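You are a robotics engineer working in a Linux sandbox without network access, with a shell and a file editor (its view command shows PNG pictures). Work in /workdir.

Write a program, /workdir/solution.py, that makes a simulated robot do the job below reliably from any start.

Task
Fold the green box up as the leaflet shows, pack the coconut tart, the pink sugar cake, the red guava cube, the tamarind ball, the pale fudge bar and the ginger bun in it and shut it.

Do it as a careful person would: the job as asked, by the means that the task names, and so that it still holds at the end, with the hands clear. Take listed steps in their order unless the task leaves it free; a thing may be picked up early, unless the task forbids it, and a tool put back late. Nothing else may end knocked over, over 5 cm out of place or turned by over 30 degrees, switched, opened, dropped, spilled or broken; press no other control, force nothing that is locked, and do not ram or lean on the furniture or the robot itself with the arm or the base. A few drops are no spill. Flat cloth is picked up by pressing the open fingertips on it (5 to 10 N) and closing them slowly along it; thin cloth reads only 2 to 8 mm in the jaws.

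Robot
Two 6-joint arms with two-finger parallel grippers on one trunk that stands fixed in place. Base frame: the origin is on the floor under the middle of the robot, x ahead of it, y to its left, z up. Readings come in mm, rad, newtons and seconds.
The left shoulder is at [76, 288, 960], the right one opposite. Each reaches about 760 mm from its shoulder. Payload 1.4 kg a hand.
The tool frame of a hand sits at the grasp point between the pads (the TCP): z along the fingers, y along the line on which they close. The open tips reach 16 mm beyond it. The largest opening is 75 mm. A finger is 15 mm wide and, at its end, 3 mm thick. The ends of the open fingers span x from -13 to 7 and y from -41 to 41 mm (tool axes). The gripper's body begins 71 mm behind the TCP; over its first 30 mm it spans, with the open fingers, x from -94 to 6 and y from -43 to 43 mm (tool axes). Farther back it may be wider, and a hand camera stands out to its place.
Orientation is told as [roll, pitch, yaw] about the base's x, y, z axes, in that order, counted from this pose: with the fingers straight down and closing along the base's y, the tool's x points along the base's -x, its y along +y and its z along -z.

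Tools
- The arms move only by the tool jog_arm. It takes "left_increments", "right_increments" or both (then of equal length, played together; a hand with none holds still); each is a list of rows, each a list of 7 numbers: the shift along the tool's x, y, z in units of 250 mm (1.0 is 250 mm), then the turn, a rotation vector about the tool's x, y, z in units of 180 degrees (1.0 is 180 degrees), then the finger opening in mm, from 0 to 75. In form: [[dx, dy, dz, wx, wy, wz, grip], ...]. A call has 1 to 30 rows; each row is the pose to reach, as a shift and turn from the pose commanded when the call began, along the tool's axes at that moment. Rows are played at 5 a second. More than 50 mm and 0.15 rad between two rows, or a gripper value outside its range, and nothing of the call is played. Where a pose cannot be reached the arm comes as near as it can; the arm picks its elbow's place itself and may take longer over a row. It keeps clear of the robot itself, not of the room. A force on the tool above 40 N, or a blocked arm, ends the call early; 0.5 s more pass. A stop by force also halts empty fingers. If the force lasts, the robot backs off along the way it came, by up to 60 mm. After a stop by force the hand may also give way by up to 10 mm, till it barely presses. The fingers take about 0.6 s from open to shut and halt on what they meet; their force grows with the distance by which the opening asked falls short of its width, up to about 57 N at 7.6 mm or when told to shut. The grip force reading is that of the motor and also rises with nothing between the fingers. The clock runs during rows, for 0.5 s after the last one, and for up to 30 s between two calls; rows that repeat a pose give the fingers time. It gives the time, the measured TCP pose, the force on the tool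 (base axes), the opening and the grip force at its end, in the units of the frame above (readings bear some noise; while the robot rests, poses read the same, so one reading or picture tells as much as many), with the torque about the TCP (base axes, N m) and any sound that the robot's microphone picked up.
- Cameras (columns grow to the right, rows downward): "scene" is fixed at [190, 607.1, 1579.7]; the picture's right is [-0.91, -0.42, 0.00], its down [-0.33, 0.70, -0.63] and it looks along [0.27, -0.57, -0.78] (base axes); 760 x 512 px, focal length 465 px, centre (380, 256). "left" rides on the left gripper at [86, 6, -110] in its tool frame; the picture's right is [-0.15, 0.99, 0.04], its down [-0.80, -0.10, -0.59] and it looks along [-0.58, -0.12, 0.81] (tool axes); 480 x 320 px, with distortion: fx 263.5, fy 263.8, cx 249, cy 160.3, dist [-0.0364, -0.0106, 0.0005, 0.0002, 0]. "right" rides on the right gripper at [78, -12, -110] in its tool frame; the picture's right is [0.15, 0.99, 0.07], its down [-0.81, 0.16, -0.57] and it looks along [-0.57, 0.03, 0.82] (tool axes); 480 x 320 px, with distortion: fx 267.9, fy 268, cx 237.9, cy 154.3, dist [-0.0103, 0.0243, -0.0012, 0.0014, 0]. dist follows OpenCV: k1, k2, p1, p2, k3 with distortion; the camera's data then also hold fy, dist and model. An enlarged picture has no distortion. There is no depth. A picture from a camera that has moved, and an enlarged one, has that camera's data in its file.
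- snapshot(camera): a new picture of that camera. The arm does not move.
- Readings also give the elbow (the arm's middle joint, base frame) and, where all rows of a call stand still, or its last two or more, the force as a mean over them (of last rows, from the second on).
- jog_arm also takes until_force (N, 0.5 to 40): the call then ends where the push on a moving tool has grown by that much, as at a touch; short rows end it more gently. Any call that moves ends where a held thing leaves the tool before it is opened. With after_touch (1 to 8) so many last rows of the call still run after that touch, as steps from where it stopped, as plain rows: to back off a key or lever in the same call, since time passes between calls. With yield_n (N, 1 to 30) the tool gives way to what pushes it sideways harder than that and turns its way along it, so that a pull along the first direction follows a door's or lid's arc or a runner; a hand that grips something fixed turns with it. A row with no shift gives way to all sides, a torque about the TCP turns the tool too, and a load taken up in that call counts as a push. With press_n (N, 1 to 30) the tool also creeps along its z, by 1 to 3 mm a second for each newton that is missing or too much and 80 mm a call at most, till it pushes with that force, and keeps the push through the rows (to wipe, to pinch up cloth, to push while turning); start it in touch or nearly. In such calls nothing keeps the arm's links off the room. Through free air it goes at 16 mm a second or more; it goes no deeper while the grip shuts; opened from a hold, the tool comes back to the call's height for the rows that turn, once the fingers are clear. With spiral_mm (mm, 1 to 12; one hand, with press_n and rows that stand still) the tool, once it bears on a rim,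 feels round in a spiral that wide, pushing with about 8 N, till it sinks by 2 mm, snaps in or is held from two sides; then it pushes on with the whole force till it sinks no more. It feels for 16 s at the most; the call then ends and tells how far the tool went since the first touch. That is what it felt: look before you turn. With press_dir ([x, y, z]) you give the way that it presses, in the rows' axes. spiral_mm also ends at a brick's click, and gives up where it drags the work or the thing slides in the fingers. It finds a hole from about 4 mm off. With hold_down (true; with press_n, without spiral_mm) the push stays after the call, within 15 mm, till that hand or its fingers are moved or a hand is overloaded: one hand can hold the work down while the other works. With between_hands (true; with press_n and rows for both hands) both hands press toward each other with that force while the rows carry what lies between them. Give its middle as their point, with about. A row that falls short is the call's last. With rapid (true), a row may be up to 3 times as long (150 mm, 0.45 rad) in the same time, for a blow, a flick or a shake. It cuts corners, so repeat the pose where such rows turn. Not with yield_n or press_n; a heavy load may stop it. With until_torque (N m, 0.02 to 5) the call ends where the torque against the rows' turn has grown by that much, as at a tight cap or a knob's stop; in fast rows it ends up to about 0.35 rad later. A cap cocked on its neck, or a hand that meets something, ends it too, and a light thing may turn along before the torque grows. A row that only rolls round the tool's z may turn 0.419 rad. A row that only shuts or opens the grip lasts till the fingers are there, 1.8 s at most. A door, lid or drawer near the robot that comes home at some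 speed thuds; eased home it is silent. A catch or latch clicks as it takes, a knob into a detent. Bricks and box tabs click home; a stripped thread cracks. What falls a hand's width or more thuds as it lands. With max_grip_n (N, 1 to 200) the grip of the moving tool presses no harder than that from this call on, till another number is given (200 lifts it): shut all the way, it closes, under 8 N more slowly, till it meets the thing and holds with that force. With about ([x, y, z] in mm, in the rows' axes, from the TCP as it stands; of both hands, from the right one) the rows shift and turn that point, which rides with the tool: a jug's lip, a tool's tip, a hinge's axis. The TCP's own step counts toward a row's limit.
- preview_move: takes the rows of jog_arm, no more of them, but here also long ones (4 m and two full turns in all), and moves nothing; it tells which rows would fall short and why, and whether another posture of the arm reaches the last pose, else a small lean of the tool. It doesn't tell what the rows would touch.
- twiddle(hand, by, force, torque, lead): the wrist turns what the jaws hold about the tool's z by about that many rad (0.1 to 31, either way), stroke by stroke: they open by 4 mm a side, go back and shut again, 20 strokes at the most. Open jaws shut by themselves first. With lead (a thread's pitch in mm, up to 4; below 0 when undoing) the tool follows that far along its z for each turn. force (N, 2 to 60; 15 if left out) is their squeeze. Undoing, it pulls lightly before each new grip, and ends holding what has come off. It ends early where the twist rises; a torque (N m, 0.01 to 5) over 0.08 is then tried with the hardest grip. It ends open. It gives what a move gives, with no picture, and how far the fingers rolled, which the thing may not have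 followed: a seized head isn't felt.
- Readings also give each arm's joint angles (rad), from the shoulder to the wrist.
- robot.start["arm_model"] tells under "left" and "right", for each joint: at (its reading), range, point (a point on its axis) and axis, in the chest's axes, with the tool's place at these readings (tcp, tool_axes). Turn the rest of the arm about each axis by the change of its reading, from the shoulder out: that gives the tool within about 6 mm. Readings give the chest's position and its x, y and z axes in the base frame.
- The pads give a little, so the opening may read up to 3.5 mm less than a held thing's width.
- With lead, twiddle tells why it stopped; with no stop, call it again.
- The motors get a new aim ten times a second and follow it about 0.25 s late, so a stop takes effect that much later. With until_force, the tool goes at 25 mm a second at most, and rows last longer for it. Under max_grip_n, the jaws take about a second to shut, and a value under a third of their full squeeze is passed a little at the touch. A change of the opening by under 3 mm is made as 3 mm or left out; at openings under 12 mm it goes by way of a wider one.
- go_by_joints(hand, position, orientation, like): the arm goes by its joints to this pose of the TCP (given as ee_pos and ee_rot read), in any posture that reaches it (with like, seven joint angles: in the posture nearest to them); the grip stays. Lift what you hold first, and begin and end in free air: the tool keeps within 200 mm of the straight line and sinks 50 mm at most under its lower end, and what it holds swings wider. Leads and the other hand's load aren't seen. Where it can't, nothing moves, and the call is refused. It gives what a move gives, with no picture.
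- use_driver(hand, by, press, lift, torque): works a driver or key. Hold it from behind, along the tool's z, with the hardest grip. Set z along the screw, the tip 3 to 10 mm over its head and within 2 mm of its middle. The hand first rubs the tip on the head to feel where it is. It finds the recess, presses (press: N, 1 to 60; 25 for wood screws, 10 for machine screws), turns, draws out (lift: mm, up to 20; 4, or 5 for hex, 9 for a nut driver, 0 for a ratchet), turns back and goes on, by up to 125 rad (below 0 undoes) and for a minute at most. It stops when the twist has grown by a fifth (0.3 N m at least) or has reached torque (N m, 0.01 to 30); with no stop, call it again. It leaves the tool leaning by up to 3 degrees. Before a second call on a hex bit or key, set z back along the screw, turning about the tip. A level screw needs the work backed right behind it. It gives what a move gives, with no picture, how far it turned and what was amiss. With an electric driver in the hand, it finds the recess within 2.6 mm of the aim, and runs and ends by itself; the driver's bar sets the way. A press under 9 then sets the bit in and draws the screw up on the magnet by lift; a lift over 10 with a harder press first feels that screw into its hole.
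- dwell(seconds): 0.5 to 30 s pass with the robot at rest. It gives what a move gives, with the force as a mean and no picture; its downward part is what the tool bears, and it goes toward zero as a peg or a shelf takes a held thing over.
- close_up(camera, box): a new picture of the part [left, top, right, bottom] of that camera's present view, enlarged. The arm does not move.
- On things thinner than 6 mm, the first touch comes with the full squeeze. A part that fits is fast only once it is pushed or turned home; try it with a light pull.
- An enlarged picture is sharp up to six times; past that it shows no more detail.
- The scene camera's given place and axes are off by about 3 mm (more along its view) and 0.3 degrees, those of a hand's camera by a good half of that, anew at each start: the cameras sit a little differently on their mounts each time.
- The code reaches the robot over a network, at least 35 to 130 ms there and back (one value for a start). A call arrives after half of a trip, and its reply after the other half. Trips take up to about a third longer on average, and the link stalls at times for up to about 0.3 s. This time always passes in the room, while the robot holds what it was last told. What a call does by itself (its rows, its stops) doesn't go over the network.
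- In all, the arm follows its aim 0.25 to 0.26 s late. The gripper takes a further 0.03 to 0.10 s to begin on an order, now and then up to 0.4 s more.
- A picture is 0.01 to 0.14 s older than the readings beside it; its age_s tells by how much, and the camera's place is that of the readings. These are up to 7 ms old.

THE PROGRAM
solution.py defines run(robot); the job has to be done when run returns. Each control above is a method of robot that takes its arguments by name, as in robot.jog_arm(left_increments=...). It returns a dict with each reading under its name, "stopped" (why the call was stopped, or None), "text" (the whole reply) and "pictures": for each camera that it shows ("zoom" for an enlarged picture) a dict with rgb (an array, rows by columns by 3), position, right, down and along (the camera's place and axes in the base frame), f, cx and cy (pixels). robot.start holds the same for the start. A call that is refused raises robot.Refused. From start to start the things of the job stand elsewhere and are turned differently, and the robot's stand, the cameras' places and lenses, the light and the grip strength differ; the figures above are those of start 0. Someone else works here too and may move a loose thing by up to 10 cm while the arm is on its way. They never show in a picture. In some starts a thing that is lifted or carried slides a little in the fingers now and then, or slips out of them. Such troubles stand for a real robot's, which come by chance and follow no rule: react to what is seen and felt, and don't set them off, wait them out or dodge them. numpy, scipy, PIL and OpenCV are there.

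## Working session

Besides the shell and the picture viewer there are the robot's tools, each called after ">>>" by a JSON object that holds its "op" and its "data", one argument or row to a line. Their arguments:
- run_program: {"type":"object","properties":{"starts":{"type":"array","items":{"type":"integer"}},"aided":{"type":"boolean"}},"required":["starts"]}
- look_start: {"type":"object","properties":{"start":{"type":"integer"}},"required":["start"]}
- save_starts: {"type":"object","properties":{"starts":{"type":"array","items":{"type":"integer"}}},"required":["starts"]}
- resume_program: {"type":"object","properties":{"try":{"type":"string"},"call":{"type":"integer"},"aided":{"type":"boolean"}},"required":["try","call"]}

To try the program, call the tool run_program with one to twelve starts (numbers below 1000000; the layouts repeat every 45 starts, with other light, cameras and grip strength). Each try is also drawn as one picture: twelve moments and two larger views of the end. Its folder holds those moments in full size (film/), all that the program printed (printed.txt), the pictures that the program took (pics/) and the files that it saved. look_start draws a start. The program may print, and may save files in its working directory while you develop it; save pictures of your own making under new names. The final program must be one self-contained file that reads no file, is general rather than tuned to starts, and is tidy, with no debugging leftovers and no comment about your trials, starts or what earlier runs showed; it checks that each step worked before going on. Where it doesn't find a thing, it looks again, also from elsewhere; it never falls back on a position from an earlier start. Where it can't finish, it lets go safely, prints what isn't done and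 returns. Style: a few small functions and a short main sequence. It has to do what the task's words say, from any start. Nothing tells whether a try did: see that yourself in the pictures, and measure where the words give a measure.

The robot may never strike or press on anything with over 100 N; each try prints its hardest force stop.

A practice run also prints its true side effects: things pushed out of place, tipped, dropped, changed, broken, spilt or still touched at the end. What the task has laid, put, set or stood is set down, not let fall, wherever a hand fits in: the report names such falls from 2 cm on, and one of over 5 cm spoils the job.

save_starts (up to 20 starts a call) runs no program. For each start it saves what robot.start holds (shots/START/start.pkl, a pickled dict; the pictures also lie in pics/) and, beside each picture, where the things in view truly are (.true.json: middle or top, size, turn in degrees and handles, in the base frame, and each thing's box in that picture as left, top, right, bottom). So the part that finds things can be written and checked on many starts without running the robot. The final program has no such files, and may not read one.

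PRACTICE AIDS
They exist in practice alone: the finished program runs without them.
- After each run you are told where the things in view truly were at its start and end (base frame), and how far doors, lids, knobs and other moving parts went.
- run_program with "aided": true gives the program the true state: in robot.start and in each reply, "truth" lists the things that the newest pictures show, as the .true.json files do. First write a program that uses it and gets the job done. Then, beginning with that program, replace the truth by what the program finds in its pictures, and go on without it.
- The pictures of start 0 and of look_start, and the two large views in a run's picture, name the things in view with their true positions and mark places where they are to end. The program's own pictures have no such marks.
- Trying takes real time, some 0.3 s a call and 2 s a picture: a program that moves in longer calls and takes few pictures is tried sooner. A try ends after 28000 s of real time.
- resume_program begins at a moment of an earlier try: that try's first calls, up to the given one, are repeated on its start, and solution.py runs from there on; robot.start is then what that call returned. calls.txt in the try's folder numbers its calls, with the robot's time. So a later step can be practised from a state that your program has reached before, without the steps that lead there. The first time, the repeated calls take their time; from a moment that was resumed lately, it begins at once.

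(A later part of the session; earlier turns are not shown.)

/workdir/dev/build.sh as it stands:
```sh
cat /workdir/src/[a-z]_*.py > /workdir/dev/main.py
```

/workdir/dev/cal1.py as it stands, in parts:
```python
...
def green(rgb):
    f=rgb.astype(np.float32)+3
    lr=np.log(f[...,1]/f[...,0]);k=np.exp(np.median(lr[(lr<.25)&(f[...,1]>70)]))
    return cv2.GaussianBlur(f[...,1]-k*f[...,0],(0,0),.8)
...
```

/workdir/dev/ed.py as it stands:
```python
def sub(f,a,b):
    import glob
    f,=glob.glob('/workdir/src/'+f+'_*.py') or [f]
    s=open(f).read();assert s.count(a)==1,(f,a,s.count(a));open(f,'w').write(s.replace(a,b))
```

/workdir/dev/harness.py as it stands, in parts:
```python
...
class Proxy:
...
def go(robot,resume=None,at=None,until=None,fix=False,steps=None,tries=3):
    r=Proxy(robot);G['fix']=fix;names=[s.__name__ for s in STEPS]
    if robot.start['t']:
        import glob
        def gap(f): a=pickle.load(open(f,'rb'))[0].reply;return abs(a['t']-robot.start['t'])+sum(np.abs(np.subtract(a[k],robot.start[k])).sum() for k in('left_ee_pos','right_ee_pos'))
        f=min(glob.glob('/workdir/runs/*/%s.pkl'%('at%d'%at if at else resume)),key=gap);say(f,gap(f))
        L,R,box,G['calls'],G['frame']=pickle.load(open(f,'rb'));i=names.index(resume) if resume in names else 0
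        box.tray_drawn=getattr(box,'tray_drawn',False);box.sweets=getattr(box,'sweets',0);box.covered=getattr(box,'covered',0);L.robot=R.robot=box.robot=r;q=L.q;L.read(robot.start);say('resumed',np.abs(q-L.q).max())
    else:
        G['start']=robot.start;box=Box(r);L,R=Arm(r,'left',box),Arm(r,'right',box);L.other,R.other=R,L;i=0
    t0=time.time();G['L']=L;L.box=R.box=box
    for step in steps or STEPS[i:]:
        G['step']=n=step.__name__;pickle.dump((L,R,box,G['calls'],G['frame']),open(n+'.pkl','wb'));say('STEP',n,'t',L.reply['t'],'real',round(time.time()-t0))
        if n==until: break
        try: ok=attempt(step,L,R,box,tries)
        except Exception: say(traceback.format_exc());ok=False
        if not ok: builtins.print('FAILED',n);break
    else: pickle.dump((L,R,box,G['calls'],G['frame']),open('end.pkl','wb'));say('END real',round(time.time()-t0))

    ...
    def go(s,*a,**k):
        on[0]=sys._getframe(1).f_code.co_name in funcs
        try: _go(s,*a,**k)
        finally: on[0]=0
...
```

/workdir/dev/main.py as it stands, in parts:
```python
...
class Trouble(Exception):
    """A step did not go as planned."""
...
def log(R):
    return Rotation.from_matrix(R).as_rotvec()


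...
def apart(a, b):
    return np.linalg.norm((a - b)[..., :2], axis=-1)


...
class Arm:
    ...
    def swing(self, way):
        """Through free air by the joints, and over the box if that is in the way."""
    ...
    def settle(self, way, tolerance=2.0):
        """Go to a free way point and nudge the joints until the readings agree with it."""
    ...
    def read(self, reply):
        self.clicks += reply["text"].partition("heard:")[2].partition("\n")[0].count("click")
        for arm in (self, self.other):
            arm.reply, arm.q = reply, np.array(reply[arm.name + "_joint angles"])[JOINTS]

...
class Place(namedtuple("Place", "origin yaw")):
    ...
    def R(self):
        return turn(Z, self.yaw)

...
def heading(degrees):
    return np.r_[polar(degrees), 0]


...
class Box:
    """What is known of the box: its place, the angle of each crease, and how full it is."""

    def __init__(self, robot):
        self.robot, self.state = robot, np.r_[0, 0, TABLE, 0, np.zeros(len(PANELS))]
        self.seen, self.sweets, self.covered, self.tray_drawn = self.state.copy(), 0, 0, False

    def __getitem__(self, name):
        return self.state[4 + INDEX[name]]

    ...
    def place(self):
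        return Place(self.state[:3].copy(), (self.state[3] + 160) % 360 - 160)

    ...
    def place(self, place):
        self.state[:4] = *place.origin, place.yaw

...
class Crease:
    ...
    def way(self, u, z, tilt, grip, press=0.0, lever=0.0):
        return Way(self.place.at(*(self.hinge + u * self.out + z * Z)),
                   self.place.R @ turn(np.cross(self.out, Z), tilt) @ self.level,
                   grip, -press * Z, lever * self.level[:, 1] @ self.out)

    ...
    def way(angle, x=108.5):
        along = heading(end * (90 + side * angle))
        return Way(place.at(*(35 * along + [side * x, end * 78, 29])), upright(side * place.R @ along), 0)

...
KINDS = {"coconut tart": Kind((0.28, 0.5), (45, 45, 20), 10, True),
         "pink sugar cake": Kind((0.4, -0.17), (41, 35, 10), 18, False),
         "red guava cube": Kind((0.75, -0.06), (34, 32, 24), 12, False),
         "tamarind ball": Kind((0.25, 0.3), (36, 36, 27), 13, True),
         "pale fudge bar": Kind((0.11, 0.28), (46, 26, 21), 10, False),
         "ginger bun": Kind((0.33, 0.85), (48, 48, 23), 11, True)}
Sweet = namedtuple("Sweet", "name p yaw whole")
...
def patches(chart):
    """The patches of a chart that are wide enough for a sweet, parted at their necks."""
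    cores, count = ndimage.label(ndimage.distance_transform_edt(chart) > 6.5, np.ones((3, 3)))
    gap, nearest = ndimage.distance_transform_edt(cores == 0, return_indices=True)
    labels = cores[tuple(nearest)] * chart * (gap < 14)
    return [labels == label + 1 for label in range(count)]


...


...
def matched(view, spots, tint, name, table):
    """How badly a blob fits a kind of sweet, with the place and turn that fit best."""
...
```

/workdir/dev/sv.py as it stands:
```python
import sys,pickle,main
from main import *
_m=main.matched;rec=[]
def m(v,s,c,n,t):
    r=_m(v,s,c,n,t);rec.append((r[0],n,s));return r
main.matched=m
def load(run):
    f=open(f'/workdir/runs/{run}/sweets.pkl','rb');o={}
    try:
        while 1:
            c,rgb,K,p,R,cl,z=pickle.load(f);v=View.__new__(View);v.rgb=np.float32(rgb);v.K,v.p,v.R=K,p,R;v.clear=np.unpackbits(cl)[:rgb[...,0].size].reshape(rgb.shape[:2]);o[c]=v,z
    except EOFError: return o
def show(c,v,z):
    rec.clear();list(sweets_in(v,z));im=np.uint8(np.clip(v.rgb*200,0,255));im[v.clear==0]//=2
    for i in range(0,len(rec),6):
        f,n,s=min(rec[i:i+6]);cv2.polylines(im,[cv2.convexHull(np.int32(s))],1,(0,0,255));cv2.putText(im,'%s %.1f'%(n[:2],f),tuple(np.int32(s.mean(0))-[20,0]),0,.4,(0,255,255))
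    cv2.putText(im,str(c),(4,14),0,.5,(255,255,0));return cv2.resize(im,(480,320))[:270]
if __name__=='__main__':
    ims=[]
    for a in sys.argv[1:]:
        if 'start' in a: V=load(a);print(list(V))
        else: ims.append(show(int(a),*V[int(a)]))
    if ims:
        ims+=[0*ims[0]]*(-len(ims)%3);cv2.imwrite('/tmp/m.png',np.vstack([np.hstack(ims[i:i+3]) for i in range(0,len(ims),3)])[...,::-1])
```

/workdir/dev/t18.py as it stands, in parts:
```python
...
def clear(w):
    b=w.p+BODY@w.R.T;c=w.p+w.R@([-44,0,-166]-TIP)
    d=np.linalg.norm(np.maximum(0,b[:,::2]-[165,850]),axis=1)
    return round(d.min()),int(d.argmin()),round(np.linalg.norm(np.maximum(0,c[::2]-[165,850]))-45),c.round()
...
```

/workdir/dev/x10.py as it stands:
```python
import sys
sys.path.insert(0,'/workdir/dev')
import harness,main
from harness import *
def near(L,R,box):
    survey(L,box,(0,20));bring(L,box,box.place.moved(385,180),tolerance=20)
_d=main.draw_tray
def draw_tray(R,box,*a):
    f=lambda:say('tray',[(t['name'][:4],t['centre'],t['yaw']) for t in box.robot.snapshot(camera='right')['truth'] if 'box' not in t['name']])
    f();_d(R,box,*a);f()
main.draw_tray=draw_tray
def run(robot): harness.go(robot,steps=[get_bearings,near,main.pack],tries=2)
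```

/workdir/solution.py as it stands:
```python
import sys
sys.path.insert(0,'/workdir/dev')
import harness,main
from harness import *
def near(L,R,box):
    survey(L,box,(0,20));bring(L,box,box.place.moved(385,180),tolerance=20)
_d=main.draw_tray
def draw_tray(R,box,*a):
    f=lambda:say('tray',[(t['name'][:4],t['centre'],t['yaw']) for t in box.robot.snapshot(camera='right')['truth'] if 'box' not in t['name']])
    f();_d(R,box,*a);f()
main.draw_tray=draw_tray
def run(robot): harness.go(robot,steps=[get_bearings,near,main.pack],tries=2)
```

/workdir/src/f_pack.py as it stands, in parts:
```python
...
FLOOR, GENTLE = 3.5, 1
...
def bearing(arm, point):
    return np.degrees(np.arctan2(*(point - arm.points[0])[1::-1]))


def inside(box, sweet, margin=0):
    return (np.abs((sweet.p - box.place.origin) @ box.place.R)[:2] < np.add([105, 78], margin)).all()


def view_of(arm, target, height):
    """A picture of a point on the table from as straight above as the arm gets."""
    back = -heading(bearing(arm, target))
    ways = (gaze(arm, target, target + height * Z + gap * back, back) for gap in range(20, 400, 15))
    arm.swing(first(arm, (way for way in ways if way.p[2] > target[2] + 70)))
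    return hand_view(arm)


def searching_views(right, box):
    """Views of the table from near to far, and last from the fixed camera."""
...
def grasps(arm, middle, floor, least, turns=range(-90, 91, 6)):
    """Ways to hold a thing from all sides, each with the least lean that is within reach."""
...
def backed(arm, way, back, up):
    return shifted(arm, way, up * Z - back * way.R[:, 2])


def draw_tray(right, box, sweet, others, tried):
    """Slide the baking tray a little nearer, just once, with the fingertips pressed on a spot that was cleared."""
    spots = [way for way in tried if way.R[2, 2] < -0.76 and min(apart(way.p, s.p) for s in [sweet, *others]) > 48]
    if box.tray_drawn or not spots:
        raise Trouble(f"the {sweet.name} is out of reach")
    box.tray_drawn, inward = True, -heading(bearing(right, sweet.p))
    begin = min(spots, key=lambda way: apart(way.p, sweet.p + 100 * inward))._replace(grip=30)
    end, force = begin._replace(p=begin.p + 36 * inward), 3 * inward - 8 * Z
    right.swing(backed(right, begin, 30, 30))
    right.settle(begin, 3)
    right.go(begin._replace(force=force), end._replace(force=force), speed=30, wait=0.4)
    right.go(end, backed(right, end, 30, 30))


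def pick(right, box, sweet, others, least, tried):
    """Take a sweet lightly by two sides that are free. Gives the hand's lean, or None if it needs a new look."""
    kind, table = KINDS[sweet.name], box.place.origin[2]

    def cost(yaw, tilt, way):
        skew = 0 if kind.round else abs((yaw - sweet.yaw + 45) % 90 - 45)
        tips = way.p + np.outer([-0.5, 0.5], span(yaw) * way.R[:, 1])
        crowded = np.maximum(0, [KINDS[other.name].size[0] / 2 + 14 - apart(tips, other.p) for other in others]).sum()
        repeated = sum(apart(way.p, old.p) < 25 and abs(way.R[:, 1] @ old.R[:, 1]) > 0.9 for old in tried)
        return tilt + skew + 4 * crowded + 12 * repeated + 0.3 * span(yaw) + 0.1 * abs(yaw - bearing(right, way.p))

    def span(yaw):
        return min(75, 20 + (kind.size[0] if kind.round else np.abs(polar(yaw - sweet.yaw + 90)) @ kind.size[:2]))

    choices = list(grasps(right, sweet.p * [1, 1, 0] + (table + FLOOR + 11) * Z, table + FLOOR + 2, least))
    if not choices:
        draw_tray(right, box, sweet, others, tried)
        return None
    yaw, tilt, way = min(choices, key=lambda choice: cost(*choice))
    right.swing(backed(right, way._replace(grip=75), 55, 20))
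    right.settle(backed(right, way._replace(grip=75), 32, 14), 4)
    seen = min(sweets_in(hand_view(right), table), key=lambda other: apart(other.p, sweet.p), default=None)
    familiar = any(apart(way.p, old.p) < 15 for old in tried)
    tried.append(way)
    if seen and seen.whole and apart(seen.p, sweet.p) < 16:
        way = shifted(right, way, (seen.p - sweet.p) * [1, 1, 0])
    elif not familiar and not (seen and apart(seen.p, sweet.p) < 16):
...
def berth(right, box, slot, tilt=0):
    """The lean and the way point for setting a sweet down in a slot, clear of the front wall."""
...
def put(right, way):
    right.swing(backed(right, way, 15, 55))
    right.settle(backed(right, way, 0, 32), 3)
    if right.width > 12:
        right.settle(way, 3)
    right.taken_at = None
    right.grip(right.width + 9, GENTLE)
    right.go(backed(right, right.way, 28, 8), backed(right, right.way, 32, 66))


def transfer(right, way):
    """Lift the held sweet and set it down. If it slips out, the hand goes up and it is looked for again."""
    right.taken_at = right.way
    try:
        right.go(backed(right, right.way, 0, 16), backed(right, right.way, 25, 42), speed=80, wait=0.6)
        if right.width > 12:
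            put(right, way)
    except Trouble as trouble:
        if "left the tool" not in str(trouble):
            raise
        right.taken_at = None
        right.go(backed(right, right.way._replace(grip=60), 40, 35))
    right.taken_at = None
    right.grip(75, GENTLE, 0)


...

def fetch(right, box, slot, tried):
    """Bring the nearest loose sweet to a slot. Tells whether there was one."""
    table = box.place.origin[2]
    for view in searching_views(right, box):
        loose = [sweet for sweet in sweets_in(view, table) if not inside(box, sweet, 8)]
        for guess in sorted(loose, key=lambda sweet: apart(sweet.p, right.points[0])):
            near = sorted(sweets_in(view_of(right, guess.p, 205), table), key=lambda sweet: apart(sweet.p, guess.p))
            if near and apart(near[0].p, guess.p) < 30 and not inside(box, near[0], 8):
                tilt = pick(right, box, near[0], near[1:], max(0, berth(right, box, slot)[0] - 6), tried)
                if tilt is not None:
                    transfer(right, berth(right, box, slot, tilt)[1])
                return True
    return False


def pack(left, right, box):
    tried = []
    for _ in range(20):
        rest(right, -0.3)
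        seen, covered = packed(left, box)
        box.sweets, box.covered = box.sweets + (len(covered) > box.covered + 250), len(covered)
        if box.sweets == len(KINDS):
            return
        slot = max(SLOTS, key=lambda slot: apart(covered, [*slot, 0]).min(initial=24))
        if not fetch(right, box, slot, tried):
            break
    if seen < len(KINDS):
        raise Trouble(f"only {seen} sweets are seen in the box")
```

View /tmp/m.png

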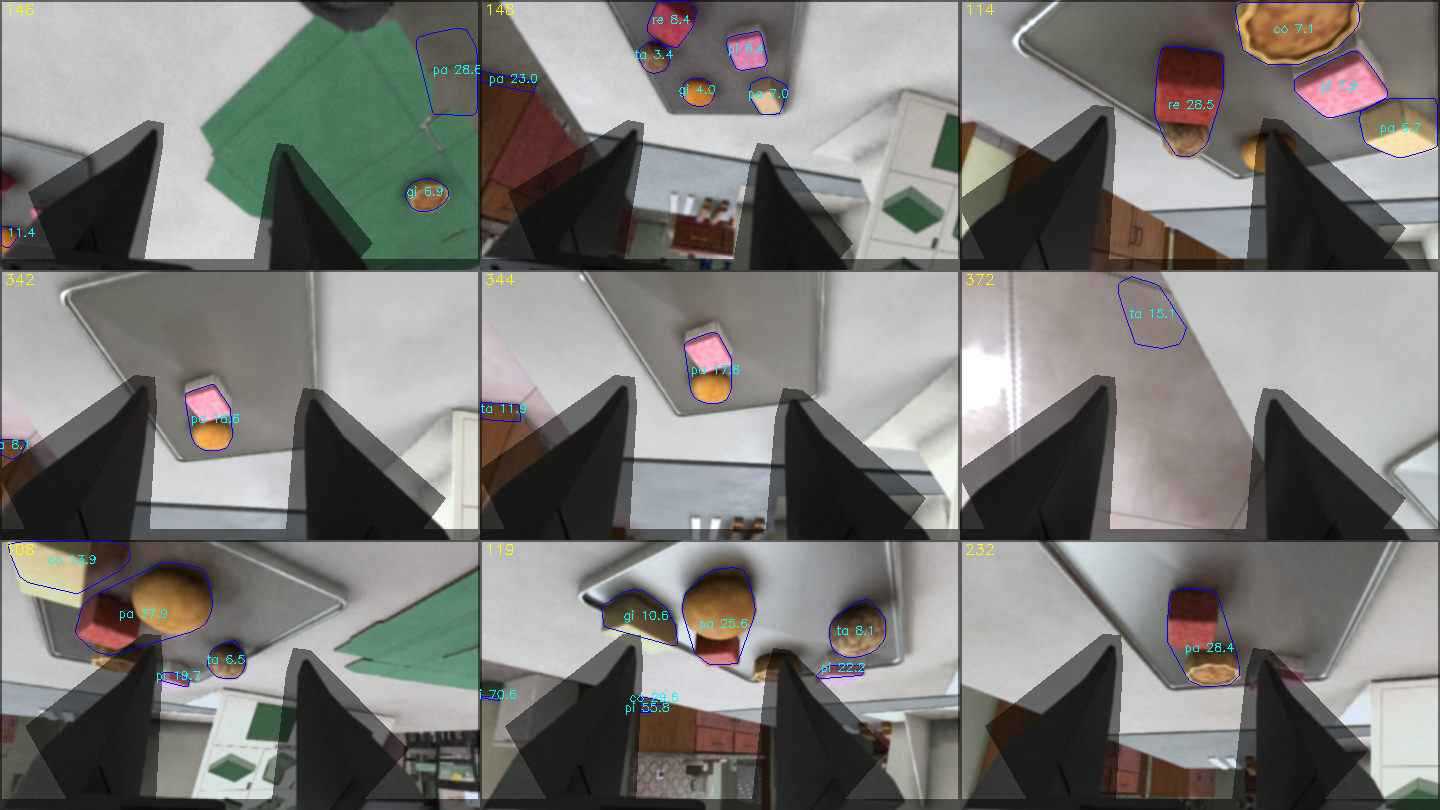

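```bash
cd /workdir/dev; cp main.py main_old.py; python3 - <<'E'
from ed import sub
sub('f','''    for blob in patches(chart):
        blob = ndimage.binary_opening(ndimage.binary_fill_holes(blob & (warmth > 0.52 * np.median(warmth[blob]))))
        tint = np.median([red[blob] - green[blob], green[blob] - blue[blob]], axis=1)
        misfit, name, p, yaw = min(matched(view, pixels[blob], tint, name, table) for name in KINDS)
        if misfit < 16:
            yield Sweet(name, p, yaw, misfit < 6.5 and clear[ndimage.binary_dilation(blob)].all())
''','''    tints = np.array([red - green, green - blue])

    def named(blob):
        tint = np.median(tints[:, blob], axis=1)
        misfit, name, p, yaw = min(matched(view, pixels[blob], tint, name, table) for name in KINDS)
        return misfit, Sweet(name, p, yaw, misfit < 6.5 and clear[ndimage.binary_dilation(blob)].all())

    for blob in patches(chart):
        blob = ndimage.binary_opening(ndimage.binary_fill_holes(blob & (warmth > 0.52 * np.median(warmth[blob]))))
        found = [named(blob)]
        if found[0][0] > 11:  # one sweet may stand behind another
            found = [part for part in map(named, halves(blob, tints)) if part[0] < min(10, found[0][0] - 4)] or found
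        yield from (sweet for misfit, sweet in found if misfit < 15)
''')
sub('f','''def sweets_in(view, table):''','''def halves(blob, tints):
    """The parts of a patch that has two colours."""
    colours = tints[:, blob]
    shade = ndimage.uniform_filter(np.tensordot(np.linalg.eigh(np.cov(colours))[1][:, 1], tints, 1), 3)
    lighter = shade > np.percentile(shade[blob], [12, 88]).mean()
    return patches(blob & lighter) + patches(blob & ~lighter)


def sweets_in(view, table):''')
E
sh build.sh; cat > se.py <<'E'
import sys,pickle,re,json,glob,importlib,time
import numpy as np,cv2
cv2.setNumThreads(1)
from sv import load
M=importlib.import_module(sys.argv[1]);import main
if sys.argv[1]=='main':
    import sv;M.matched=sv._m
_m=M.matched;rec={}
def m(*a):
    r=_m(*a);rec[id(r[2])]=r;return r
M.matched=m
out=[];t0=time.time();n=0
for d in sorted(glob.glob('/workdir/runs/15[16]_*')+glob.glob('/workdir/runs/160_*')):
    run=d.split('/')[-1];s=int(run.split('start')[1])
    try: V=load(run)
    except Exception: continue
    fr=np.array(re.findall(r'frame \[(.*)\]',open(d+'/log.txt').read())[0].split(),float)
    T={t['name']:np.array(t['centre'])+fr for g in glob.glob(f'/workdir/shots/{s%45}/pics/*.true.json') for t in json.load(open(g))['things'] if t['name'] in M.KINDS}
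    for c,(v,z) in list(V.items())[:64]:
        rec.clear();n+=1
        for w in M.sweets_in(v,z):
            k=min(T,key=lambda k:M.apart(T[k],w.p));out.append((run,c,w.name,k,M.apart(T[k],w.p),rec[id(w.p)][0],w.whole,w.p))
pickle.dump(out,open(f'/tmp/se_{sys.argv[1]}.pkl','wb'));print(n,(time.time()-t0)/n)
E
(python3 se.py main_old & python3 se.py main; wait); python3 - <<'E'
import pickle,numpy as np
for n in 'main_old','main':
    o=[r for r in pickle.load(open(f'/tmp/se_{n}.pkl','rb')) if r[7][1]<90]
    b=[0,4,6.5,8,10,12,14,16]
    print(n,'TP',np.histogram([r[5] for r in o if r[4]<22],b)[0],'off',np.histogram([r[5] for r in o if 22<=r[4]<110],b)[0],'FP',np.histogram([r[5] for r in o if r[4]>=110],b)[0])
print(*[(r[0][4:],r[1],r[2][:4],round(r[5]),*r[7][:2].astype(int).tolist()) for r in o if r[4]>110][:40])
E
```

```text
569 0.18979541279100576
569 0.23978282445763452
main_old TP [197 376 139 103  52  39  27] off [19 17  7 22 25 10 12] FP [ 0  1  6 12 20 38 35]
main TP [219 408 157 116  52  36  17] off [20 38 11 41 24  9  5] FP [ 0  4 10 23 20 38 22]
('start101', 625, 'coco', 14, 821, -624) ('start101', 706, 'pale', 13, 756, -663) ('start101', 752, 'pink', 12, 695, -613) ('start101', 752, 'ging', 8, 813, -643) ('start102', 662, 'pale', 10, 811, -608) ('start102', 668, 'pink', 14, 686, -641) ('start102', 668, 'coco', 6, 823, -537) ('start102', 700, 'tama', 13, 810, -597) ('start102', 703, 'pale', 11, 807, -541) ('start102', 739, 'tama', 6, 815, -615) ('start102', 742, 'pale', 12, 808, -575) ('start102', 752, 'coco', 8, 822, -592) ('start90', 626, 'coco', 9, 640, -486) ('start90', 687, 'pink', 9, 800, -511) ('start90', 725, 'pink', 9, 800, -515) ('start90', 728, 'red ', 13, 545, -499) ('start90', 728, 'pink', 11, 557, -614) ('start90', 728, 'coco', 13, 708, -464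) ('start91', 652, 'pale', 12, 635, -371) ('start91', 652, 'pale', 9, 710, -403) ('start91', 656, 'coco', 13, 611, -370) ('start91', 656, 'tama', 13, 658, -366) ('start93', 842, 'pale', 12, 817, -390) ('start93', 874, 'pale', 14, 816, -387) ('start95', 716, 'coco', 9, 617, -366) ('start98', 606, 'pale', 12, 238, -43) ('start98', 608, 'pale', 15, 186, 35) ('start98', 646, 'pale', 10, 807, -486) ('start98', 675, 'pale', 12, 242, -42) ('start98', 677, 'pale', 14, 186, 40) ('start98', 677, 'tama', 8, 208, 13) ('start98', 709, 'tama', 13, 242, -41) ('start98', 711, 'pale', 9, 188, 40) ('start98', 718, 'tama', 13, 777, -476) ('start98', 745, 'pale', 12, 241, -45) ('start98', 747, 'pale', 13, 186, 43) ('start98', 747, 'tama', 15, 214, 10) ('start98', 753, 'coco', 10, 825, -477) ('start98', 764, 'tama', 13, 242, -47) ('start98', 766, 'pale', 12, 185, 47)
```

```bash
cd /workdir/dev; python3 - <<'E'
from ed import sub
s=open('/workdir/src/f_pack.py').read()
a=s.index('def draw_tray(');b=s.index('def pick(')
s=s[:a]+s[b:]
a=s.index('def fetch(');b=s.index('def pack(')
s=s[:a]+'''def loose_in(view, box, point):
    """The sweets outside the box, by their distance from a point. They lie not far from those taken before."""
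    sweets = [sweet for sweet in sweets_in(view, box.place.origin[2])
              if not inside(box, sweet) and all(apart(sweet.p, way.p) < 340 for way in box.cleared)]
    return sorted(sweets, key=lambda sweet: apart(sweet.p, point))


def sightings(right, box):
    """Loose sweets that a second look from nearby bears out, each followed by its neighbours."""
    for view in searching_views(right, box):
        for guess in loose_in(view, box, right.points[0]):
            near = loose_in(view_of(right, guess.p, 205), box, guess.p)
            if near and apart(near[0].p, guess.p) < 30:
                yield near


def draw_tray(right, box, far, *others):
    """Slide the baking tray a little nearer, with the fingertips pressed on a spot that was cleared."""
    spots = [way for way in box.cleared if way.R[2, 2] < -0.76 and all(apart(way.p, s.p) > 48 for s in (far, *others))]
    inward, step = -heading(bearing(right, far.p)), min(30, 40 - box.tray_drawn)
    if not spots or step < 6:
        raise Trouble(f"the {far.name} is out of reach")
    begin = min(spots, key=lambda way: apart(way.p, far.p + 100 * inward))._replace(grip=30)
    end, force = begin._replace(p=begin.p + step * inward), 8 * inward - 13 * Z
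    right.swing(backed(right, begin, 30, 30))
    right.settle(begin, 3)
    box.tray_drawn += step
    right.go(begin._replace(force=force), end._replace(force=force), speed=30, wait=0.4)
    right.go(end, backed(right, end, 30, 30))
    for sweet in loose_in(view_of(right, far.p, 205), box, far.p + step / 2 * inward)[:1]:
        box.tray_drawn -= np.clip(step - apart(sweet.p, far.p), -10, step - 5)  # the fingers may have slipped


def fetch(right, box, slot, tried):
    """Go for the nearest loose sweet, to bring it to a slot. Tells whether there was one."""
    floor, least, beyond = box.place.origin[2] + FLOOR, max(0, berth(right, box, slot)[0] - 6), []
    for sweet, *others in sightings(right, box):
        choices = list(grasps(right, np.r_[sweet.p[:2], floor + 11], floor + 2, least))
        if not choices:
            beyond.append([sweet, *others])
        elif sum(apart(sweet.p, old.p) < 25 for old in tried) < 4:
            tilt = pick(right, box, sweet, others, choices, tried)
            if tilt is not None:
                transfer(right, box, berth(right, box, slot, tilt)[1])
            return True
    if beyond:
        draw_tray(right, box, *min(beyond, key=lambda near: apart(near[0].p, right.points[0])))
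    return bool(beyond)


'''+s[b:]
open('/workdir/src/f_pack.py','w').write(s)
sub('f','''def inside(box, sweet, margin=0):
    return (np.abs((sweet.p - box.place.origin) @ box.place.R)[:2] < np.add([105, 78], margin)).all()''','''def inside(box, sweet):
    return (np.abs((sweet.p - box.place.origin) @ box.place.R)[:2] < [113, 86]).all()''')
sub('f','def pick(right, box, sweet, others, least, tried):','def pick(right, box, sweet, others, choices, tried):')
sub('f','''    choices = list(grasps(right, sweet.p * [1, 1, 0] + (table + FLOOR + 11) * Z, table + FLOOR + 2, least))
    if not choices:
        draw_tray(right, box, sweet, others, tried)
        return None
''','')
sub('f','def transfer(right, way):','def transfer(right, box, way):')
sub('f','''        if right.width > 12:
            put(right, way)
''','''        if right.width > 12:
            box.cleared.append(right.taken_at)
            put(right, way)
''')
sub('d','self.seen, self.sweets, self.covered, self.tray_drawn = self.state.copy(), 0, 0, False','''self.seen, self.sweets, self.covered, self.cleared, self.tray_drawn = self.state.copy(), 0, 0, [], 0''')
sub('d','and how full it is."""','and how far the packing has got."""')
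sub('harness.py',"box.tray_drawn=getattr(box,'tray_drawn',False)","box.cleared=getattr(box,'cleared',[]);box.tray_drawn=getattr(box,'tray_drawn',0)")
E
sh build.sh; sed -n 50,80p dry3.py; for l in 3 20; do python3 dry3.py $l 1 & done; wait
```

```text
    s.was=s.state[:4].copy()
    if s['near side']>60 and s['front']<80: s['near side']=dice.uniform(78,86)
    if 60<s['back']+s['lid']<100: s['back'],s['lid']=dice.uniform(44,52),dice.uniform(22,42)
main.calibrate=cal;Box.look=look
for st in STEPS:
    try: st(L,R,box)
    except Trouble as e: print(*sys.argv[1:],st.__name__,e,[f'{f.name}:{f.lineno}' for f in traceback.extract_tb(e.__traceback__)][1:4],(L.offset*1000)[[3,5]].round(),(R.offset*1000)[[3,5]].round(),box.state[:4].round());break
```

```bash
cd /workdir; cp dev/x10.py solution.py; for s in 20 21 22 24 25 26 27; do echo == $s; grep -B3 -E '!!|limit' runs/156_start$s/log.txt | grep -vE 'pick| in [0-9]|only . sweets|cannot reach \[ 6' | awk -v s=$s '!(s==25 && $1>700)' | cut -c1-190; done
```

```text
== 20
117 look [438. 223.  17.] err [ 2.8  0.2 -0.1] sup 0.68 {'near side': (15, 15)} 
127 look [436. 222.  17.] err [ 3.1 -0.7 -0.2] sup 0.70 {'near side': (17, 18)} 
137 look [436. 222.  17.] err [ 3.2 -0.7 -0.2] sup 0.69 {'near side': (20, 20)} 
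141 stop ['catch:801'] row 4 (left hand): the force on the tool passed its limit at 40 N (the rea [-0.2, 0.0, 0.2] [0.2, -0.1, -0.4] 39.8 75.0
--
199 look [398. 283.   1.] err [ 2.4 -0.6 -0.3] sup 0.74 {'far side': (15, 14)} 
211 look [401. 283.   1.] err [ 2.9 -0.8 -0.2] sup 0.80 {'far side': (17, 16)} 
220   catch w 0.0 e [ 4. -0. -2.] f [0. 0. 0.]
220 !! sides_up: the fingers missed the panel
== 21
210 look [422. 281.   2.] err [-2.6  4.4  0.2] sup 0.73 {'near side': (6, 6)} 
219 look [426. 280.   3.] err [-2.   5.1 -0.2] sup 0.71 {'near side': (7, 7)} 
228 look [432. 278.   4.] err [-2.4  2.9 -0.4] sup 0.69 {'near side': (6, 7)} 
234 stop ['stroke:787'] row 10 (left hand): the force on the tool passed its limit at 40 N (the re [-0.4, -2.2, 5.1] [0.3, 0.6, 0.1] 50.6 75.0
--
257 look [441. 277.   5.] err [-3.4  3.5  0.3] sup 0.69 {'near side': (10, 9)} 
266 look [447. 277.   6.] err [-0.9  4.  -0.1] sup 0.74 {'near side': (11, 12)} 
273   catch w 0.0 e [ 3. -3.  2.] f [0. 0. 0.]
273 !! sides_up: the fingers missed the panel
== 22
225 look [398. 281.   0.] err [ 1.5  0.5 -0.6] sup 0.71 {'far side': (16, 14)} 
235 look [400. 280.   0.] err [ 1.6 -0.3 -0.6] sup 0.71 {'far side': (17, 15)} 
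240   catch w 0.0 e [ 4. -0. -2.] f [0. 0. 0.]
240 !! sides_up: the fingers missed the panel
== 24
211 stop ['catch:801'] row 6 (left hand): the held thing left the tool; the commanded pose is now [-1.1, 1.0, -0.4] [0.4, -0.2, -0.1] 12.8 75.0
212 stop ['catch:801'] row 1 (left hand): the held thing left the tool; the commanded pose is now [0.6, -0.3, 0.5] [-0.3, 0.3, 0.1] 12.8 75.0
215   catch w 0.0 e [ 3. -1.  3.] f [0. 0. 0.]
215 !! sides_up: the fingers missed the panel
--
345   pinch w 2.0 e [ 0. -0.  2.] f [0. 0. 0.]
355   follow w 0.0 e [-2.  2.  4.] f [-0.  0.  0.]
364 look [392. 250.   1.] err [0.7 2.1 0.2] sup 0.79 {'front': (1, 1)} 
364 !! front_wall_up: the front wall lies flat again
--
555 look [421. 172.   0.] err [3.5 0.8 0.2] sup 0.80 {'near wing': (-1, 1)} 
565 look [418. 172.  -0.] err [ 4.6 -0.2 -0.2] sup 0.81 {'near wing': (8, 11)} 
575 look [416. 172.  -0.] err [5.1 0.1 0.6] sup 0.79 {'near wing': (17, 18)} 
581 !! wings_up: left hand out of reach, approached as far as the arm can: row 1 (row 1: the arm can't take that pose from this posture; short by 0.0 mm and 0.07 rad)
589 look [411. 173.  -2.] err [ 1.1 -0.7  0.5] sup 0.77 {} 
591 look [410. 174.  -2.] err [1.5 0.2 0.3] sup 0.63 {} 
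593 look [410. 174.  -2.] err [1.7 0.2 0.2] sup 0.81 {'near wing': (23, 23)} 
599 !! wings_up: left hand out of reach, approached as far as the arm can: row 1 (row 1: the arm can't take that pose from this posture; short by 0.0 mm and 0.07 rad)
== 25
96 look [476. 184. 169.] err [ 3.  -0.3  0.3] sup 0.80 {'far side': (7, 7)} 
105 look [475. 184. 169.] err [ 2.9 -0.6  0.4] sup 0.81 {'far side': (13, 12)} 
114 look [473. 183. 169.] err [ 3.5 -1.5  0.2] sup 0.80 {'far side': (17, 16)} 
118 stop ['stroke:785'] row 1 (left hand): the force on the tool passed its limit at 40 N (the rea [-0.3, 1.4, 7.1] [-0.4, -1.0, -0.1] 71.6 75.0
124 look [472. 183. 169.] err [ 2.1 -1.1  0.2] sup 0.78 {'far side': (17, 16)} 
133 look [472. 182. 169.] err [ 2.8 -2.  -0. ] sup 0.81 {'far side': (20, 20)} 
138 stop ['catch:801'] row 4 (left hand): the force on the tool passed its limit at 40 N (the rea [0.6, -0.5, -2.1] [-0.1, -0.1, 0.1] 39.5 75.0
--
--
--
--
--
--
== 26
86 look [394. 273.  -6.] err [-1.   4.  -0.5] sup 0.76 {} 
93 look [402. 277.  -6.] err [ 3.4  3.8 -0.1] sup 0.77 {} 
95 look [400. 274.  -5.] err [1.4 0.4 0.7] sup 0.71 {'near side': (-1, 0)} 
103 stop ['stroke:785'] row 1 (left hand): the force on the tool passed its limit at 45 N (the rea [-1.6, -0.3, 6.9] [-0.1, 0.8, -0.1] 70.7 75.1
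109 look [400. 274.  -6.] err [4.3 1.3 0.1] sup 0.71 {'near side': (5, 6)} 
122 look [400. 274.  -6.] err [6.4 1.2 0.1] sup 0.71 {'near side': (11, 12)} 
131 look [398. 275.  -6.] err [6.5 2.  0. ] sup 0.72 {'near side': (15, 16)} 
135 stop ['stroke:785'] row 1 (left hand): the force on the tool passed its limit at 42 N (the rea [-1.0, -0.8, 6.6] [0.3, -0.4, 0.1] 69.9 75.1
--
470 look [420. 173.   0.] err [5.  3.4 0.3] sup 0.79 {'near wing': (9, 10)} 
480 look [418. 173.   0.] err [4.9 2.4 0.3] sup 0.79 {'near wing': (16, 18)} 
489 look [415. 174.   0.] err [5.2 3.4 0.1] sup 0.80 {'near wing': (24, 24)} 
493 stop ['catch:801'] row 6 (left hand): the force on the tool passed its limit at 40 N (the rea [-0.8, 0.6, 4.2] [-0.2, -0.7, 0.7] 22.2 0.0
== 27
83 STEP sides_up t 205.7 real 202
85 look [453.  79. -29.] err [-1.5 -0.   0.5] sup 0.79 {'near side': (0, 0), 'far side': (1, 0)} 
87 look [457.  78. -28.] err [ 2.4 -1.   1.4] sup 0.85 {'near side': (2, 0)} 
91 stop ['stroke:785'] row 1 (left hand): the force on the tool passed its limit at 40 N (the rea [-0.5, 1.9, 7.4] [1.4, 0.2, 0.6] 71.8 75.0
--
933 ~ l 98 -19 56 r -92 -36 60 f -8 -1 -1 a nan nan 101 89 95 d 6 -17 -5
938 look [441. 209.  60.] err [ 0.  -0.8  0. ] sup 0.88 {'back': (77, 78), 'lid': (64, 61), 'flap': (89, 95), 'near wing': (87, 86)} 
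941 look [440. 217.  60.] err [-0.7  7.6  0.1] sup 0.73 {'back': (78, 78), 'lid': (62, 61), 'near wing': (87, 86), 'far wing': (87, 87)} 
942 !! shut: the lid is not shut
```

>>> {"op": "run_program", "data": {
  "starts": [25,70,65],
  "aided": true
}}

```text
start 25: the program ran to its end; ended at 821 s after 476 calls; force stops 0; side effects: sweet tart broken; picture: runs/161_start25/film.png
truly, at the start (base frame, mm): green box middle [474.0, 180.0, 744.0], turned 169.0 degrees; coconut tart middle [628.0, -275.0, 756.0], turned 164.0 degrees; green box inside top [474.0, 178.0, 746.0], turned 169.0 degrees; pink sugar cake middle [677.0, -253.0, 757.0], turned -150.0 degrees; red guava cube middle [664.0, -331.0, 759.0], turned 156.0 degrees; tamarind ball middle [716.0, -348.0, 761.0], turned -3.0 degrees; pale fudge bar middle [746.0, -207.0, 758.0], turned -140.0 degrees; ginger bun middle [768.0, -294.0, 758.0], turned -48.0 degrees; green box right lid wing middle [319.0, 2.0, 744.0], turned to 0.0 degrees (shut 90.0, open 0.0); green box right back ear middle [329.0, 104.0, 744.0], turned to 0.0 degrees (shut 90.0, open 0.0); green box lid middle [435.0, -18.0, 744.0], turned to 0.0 degrees (shut 90.0, open 0.0); green box right side middle [348.0, 204.0, 744.0], turned to 0.0 degrees (shut 90.0, open 0.0); green box back wall middle [454.0, 78.0, 744.0], turned to -0.0 degrees (shut 90.0, open 0.0); green box lid flap middle [417.0, -110.0, 744.0], turned to 0.0 degrees (shut 90.0, open 0.0); green box right front ear middle [369.0, 308.0, 744.0], turned to 0.0 degrees (shut 90.0, open 0.0); green box left lid wing middle [551.0, -43.0, 744.0], turned to 0.0 degrees (shut 90.0, open 0.0)
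truly, at the end (base frame, mm): green box middle [402.0, 174.0, 744.0], turned 171.0 degrees; coconut tart middle [339.0, 153.0, 756.0], turned -107.0 degrees; green box inside top [401.0, 173.0, 746.0], turned 171.0 degrees; pink sugar cake middle [351.0, 217.0, 757.0], turned -120.0 degrees; red guava cube middle [388.0, 134.0, 759.0], turned -128.0 degrees; tamarind ball middle [450.0, 133.0, 760.0], turned 61.0 degrees; pale fudge bar middle [412.0, 211.0, 757.0], turned -125.0 degrees; ginger bun middle [467.0, 199.0, 757.0], turned 2.0 degrees; green box lid flap middle [354.0, -117.0, 744.0], turned to 0.0 degrees (shut 90.0, open 0.0); green box lid middle [369.0, -24.0, 744.0], turned to -0.0 degrees (shut 90.0, open 0.0); green box right lid wing middle [252.0, -8.0, 745.0], turned to 0.0 degrees (shut 90.0, open 0.0); green box inner wall middle [426.0, 325.0, 745.0], turned to -0.0 degrees (shut 90.0, open 0.0); green box left lid wing middle [485.0, -46.0, 745.0], turned to 0.0 degrees (shut 90.0, open 0.0); green box wall top middle [422.0, 301.0, 745.0], turned to -0.0 degrees (shut 90.0, open 0.0); green box front wall middle [418.0, 276.0, 745.0], turned to 0.0 degrees (shut 90.0, open 0.0); green box right side middle [275.0, 195.0, 745.0], turned to 0.0 degrees (shut 90.0, open 0.0)
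truly, parts that move: green box right lid wing turns from 90 (shut) to 0 (open) degrees: 0 at the start, 0 to 0 on the way, 0 at the end; green box right back ear turns from 90 (shut) to 0 (open) degrees: 0 at the start, 0 to 0.1 on the way, 0.1 at the end; green box lid turns from 90 (shut) to 0 (open) degrees: 0 at the start, 0 to 0 on the way, -0 at the end; green box right side turns from 90 (shut) to 0 (open) degrees: 0 at the start, 0 to 0 on the way, 0 at the end; green box back wall turns from 90 (shut) to 0 (open) degrees: -0 at the start, -0 to -0 on the way, 0 at the end; green box lid flap turns from 90 (shut) to 0 (open) degrees: 0 at the start, 0 to 0 on the way, 0 at the end; green box right front ear turns from 90 (shut) to 0 (open) degrees: 0 at the start, 0 to 0.1 on the way, 0.1 at the end; green box left lid wing turns from 90 (shut) to 0 (open) degrees: 0 at the start, 0 to 0 on the way, 0 at the end

start 70: the program ran to its end; ended at 1135 s after 630 calls; force stops 0; side effects: none; picture: runs/161_start70/film.png
truly, at the start (base frame, mm): green box middle [474.0, 180.0, 744.0], turned 169.0 degrees; coconut tart middle [628.0, -275.0, 756.0], turned 164.0 degrees; green box inside top [474.0, 178.0, 746.0], turned 169.0 degrees; pink sugar cake middle [677.0, -253.0, 757.0], turned -150.0 degrees; red guava cube middle [664.0, -331.0, 759.0], turned 156.0 degrees; tamarind ball middle [716.0, -348.0, 761.0], turned -3.0 degrees; pale fudge bar middle [746.0, -207.0, 758.0], turned -140.0 degrees; ginger bun middle [768.0, -294.0, 758.0], turned -48.0 degrees; green box right back ear middle [329.0, 104.0, 744.0], turned to 0.0 degrees (shut 90.0, open 0.0); green box right lid wing middle [319.0, 2.0, 744.0],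 turned to 0.0 degrees (shut 90.0, open 0.0); green box right side middle [348.0, 204.0, 744.0], turned to 0.0 degrees (shut 90.0, open 0.0); green box lid flap middle [417.0, -110.0, 744.0], turned to 0.0 degrees (shut 90.0, open 0.0); green box lid middle [435.0, -18.0, 744.0], turned to 0.0 degrees (shut 90.0, open 0.0); green box back wall middle [454.0, 78.0, 744.0], turned to -0.0 degrees (shut 90.0, open 0.0); green box right front ear middle [369.0, 308.0, 744.0], turned to 0.0 degrees (shut 90.0, open 0.0); green box left lid wing middle [551.0, -43.0, 744.0], turned to 0.0 degrees (shut 90.0, open 0.0)
truly, at the end (base frame, mm): green box middle [410.0, 171.0, 744.0], turned 170.0 degrees; coconut tart middle [344.0, 145.0, 756.0], turned -139.0 degrees; green box inside top [410.0, 169.0, 746.0], turned 170.0 degrees; pink sugar cake middle [363.0, 209.0, 757.0], turned -120.0 degrees; red guava cube middle [403.0, 133.0, 759.0], turned -127.0 degrees; tamarind ball middle [460.0, 121.0, 760.0], turned 91.0 degrees; pale fudge bar middle [420.0, 203.0, 757.0], turned -124.0 degrees; ginger bun middle [475.0, 191.0, 757.0], turned 6.0 degrees; green box lid flap middle [361.0, -120.0, 745.0], turned to 0.0 degrees (shut 90.0, open 0.0); green box right front ear middle [301.0, 296.0, 745.0], turned to 0.1 degrees (shut 90.0, open 0.0); green box lid middle [377.0, -28.0, 744.0], turned to -0.0 degrees (shut 90.0, open 0.0); green box right lid wing middle [260.0, -11.0, 745.0], turned to 0.0 degrees (shut 90.0, open 0.0); green box inner wall middle [435.0, 321.0, 745.0], turned to -0.0 degrees (shut 90.0, open 0.0); green box left lid wing middle [493.0, -50.0, 745.0], turned to 0.0 degrees (shut 90.0, open 0.0); green box wall top middle [431.0, 297.0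, 745.0], turned to -0.0 degrees (shut 90.0, open 0.0); green box front wall middle [427.0, 273.0, 745.0], turned to 0.0 degrees (shut 90.0, open 0.0)
truly, parts that move: green box right back ear turns from 90 (shut) to 0 (open) degrees: 0 at the start, 0 to 0.1 on the way, 0.1 at the end; green box right lid wing turns from 90 (shut) to 0 (open) degrees: 0 at the start, 0 to 0 on the way, 0 at the end; green box right side turns from 90 (shut) to 0 (open) degrees: 0 at the start, 0 to 0 on the way, 0 at the end; green box lid flap turns from 90 (shut) to 0 (open) degrees: 0 at the start, 0 to 0 on the way, 0 at the end; green box lid turns from 90 (shut) to 0 (open) degrees: 0 at the start, 0 to 0 on the way, -0 at the end; green box back wall turns from 90 (shut) to 0 (open) degrees: -0 at the start, -0 to -0 on the way, 0 at the end; green box right front ear turns from 90 (shut) to 0 (open) degrees: 0 at the start, 0 to 0.1 on the way, 0.1 at the end; green box left lid wing turns from 90 (shut) to 0 (open) degrees: 0 at the start, 0 to 0 on the way, 0 at the end

start 65: the program ran to its end; ended at 583 s after 312 calls; force stops 0; side effects: none; picture: runs/161_start65/film.png
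truly, at the start (base frame, mm): green box middle [444.0, 229.0, 737.0], turned 17.0 degrees; coconut tart middle [675.0, -105.0, 750.0], turned -86.0 degrees; green box inside top [444.0, 231.0, 739.0], turned 17.0 degrees; pink sugar cake middle [696.0, -50.0, 752.0], turned 151.0 degrees; red guava cube middle [594.0, -127.0, 752.0], turned 165.0 degrees; tamarind ball middle [604.0, -26.0, 755.0], turned -62.0 degrees; pale fudge bar middle [540.0, -158.0, 750.0], turned 1.0 degrees; ginger bun middle [542.0, -68.0, 752.0], turned 132.0 degrees; green box left side middle [322.0, 192.0, 737.0], turned to 0.0 degrees (shut 90.0, open 0.0); green box left front ear middle [353.0, 91.0, 737.0], turned to 0.0 degrees (shut 90.0, open 0.0); green box left back ear middle [292.0, 290.0, 737.0], turned to 0.0 degrees (shut 90.0, open 0.0); green box front wall middle [475.0, 130.0, 737.0], turned to -0.0 degrees (shut 90.0, open 0.0); green box back wall middle [414.0, 328.0, 737.0], turned to -0.0 degrees (shut 90.0, open 0.0); green box wall top middle [482.0, 107.0, 737.0], turned to -0.0 degrees (shut 90.0, open 0.0); green box inner wall middle [489.0, 83.0, 737.0], turned to 0.0 degrees (shut 90.0, open 0.0); green box left lid wing middle [271.0, 390.0, 737.0], turned to 0.0 degrees (shut 90.0, open 0.0)
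truly, at the end (base frame, mm): green box middle [402.0, 181.0, 737.0], turned 17.0 degrees; coconut tart middle [355.0, 148.0, 749.0], turned -48.0 degrees; green box inside top [402.0, 182.0, 739.0], turned 17.0 degrees; pink sugar cake middle [410.0, 167.0, 751.0], turned 148.0 degrees; red guava cube middle [465.0, 181.0, 751.0], turned -130.0 degrees; tamarind ball middle [392.0, 221.0, 753.0], turned -31.0 degrees; pale fudge bar middle [333.0, 200.0, 749.0], turned 50.0 degrees; ginger bun middle [445.0, 237.0, 751.0], turned 160.0 degrees; green box lid flap middle [316.0, 463.0, 737.0], turned to 0.0 degrees (shut 90.0, open 0.0); green box lid middle [343.0, 373.0, 737.0], turned to -0.0 degrees (shut 90.0, open 0.0); green box right lid wing middle [456.0, 411.0, 738.0], turned to 0.0 degrees (shut 90.0, open 0.0); green box back wall middle [372.0, 280.0, 737.0], turned to 0.0 degrees (shut 90.0, open 0.0); green box left front ear middle [311.0, 43.0, 738.0], turned to 0.0 degrees (shut 90.0, open 0.0); green box inner wall middle [447.0, 35.0, 738.0], turned to 0.0 degrees (shut 90.0, open 0.0); green box right back ear middle [494.0, 316.0, 738.0], turned to 0.0 degrees (shut 90.0, open 0.0); green box wall top middle [440.0, 58.0, 738.0], turned to 0.0 degrees (shut 90.0, open 0.0)
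truly, parts that move: green box left side turns from 90 (shut) to 0 (open) degrees: 0 at the start, 0 to 0 on the way, 0 at the end; green box left front ear turns from 90 (shut) to 0 (open) degrees: 0 at the start, 0 to 0 on the way, 0 at the end; green box left back ear turns from 90 (shut) to 0 (open) degrees: 0 at the start, 0 to 0.1 on the way, 0.1 at the end; green box front wall turns from 90 (shut) to 0 (open) degrees: -0 at the start, -0 to -0 on the way, 0 at the end; green box back wall turns from 90 (shut) to 0 (open) degrees: -0 at the start, -0 to -0 on the way, 0 at the end; green box wall top turns from 90 (shut) to 0 (open) degrees: -0 at the start, -0 to -0 on the way, 0 at the end; green box inner wall turns from 90 (shut) to 0 (open) degrees: 0 at the start, 0 to 0 on the way, 0 at the end; green box left lid wing turns from 90 (shut) to 0 (open) degrees: 0 at the start, 0 to 0 on the way, 0 at the end
```

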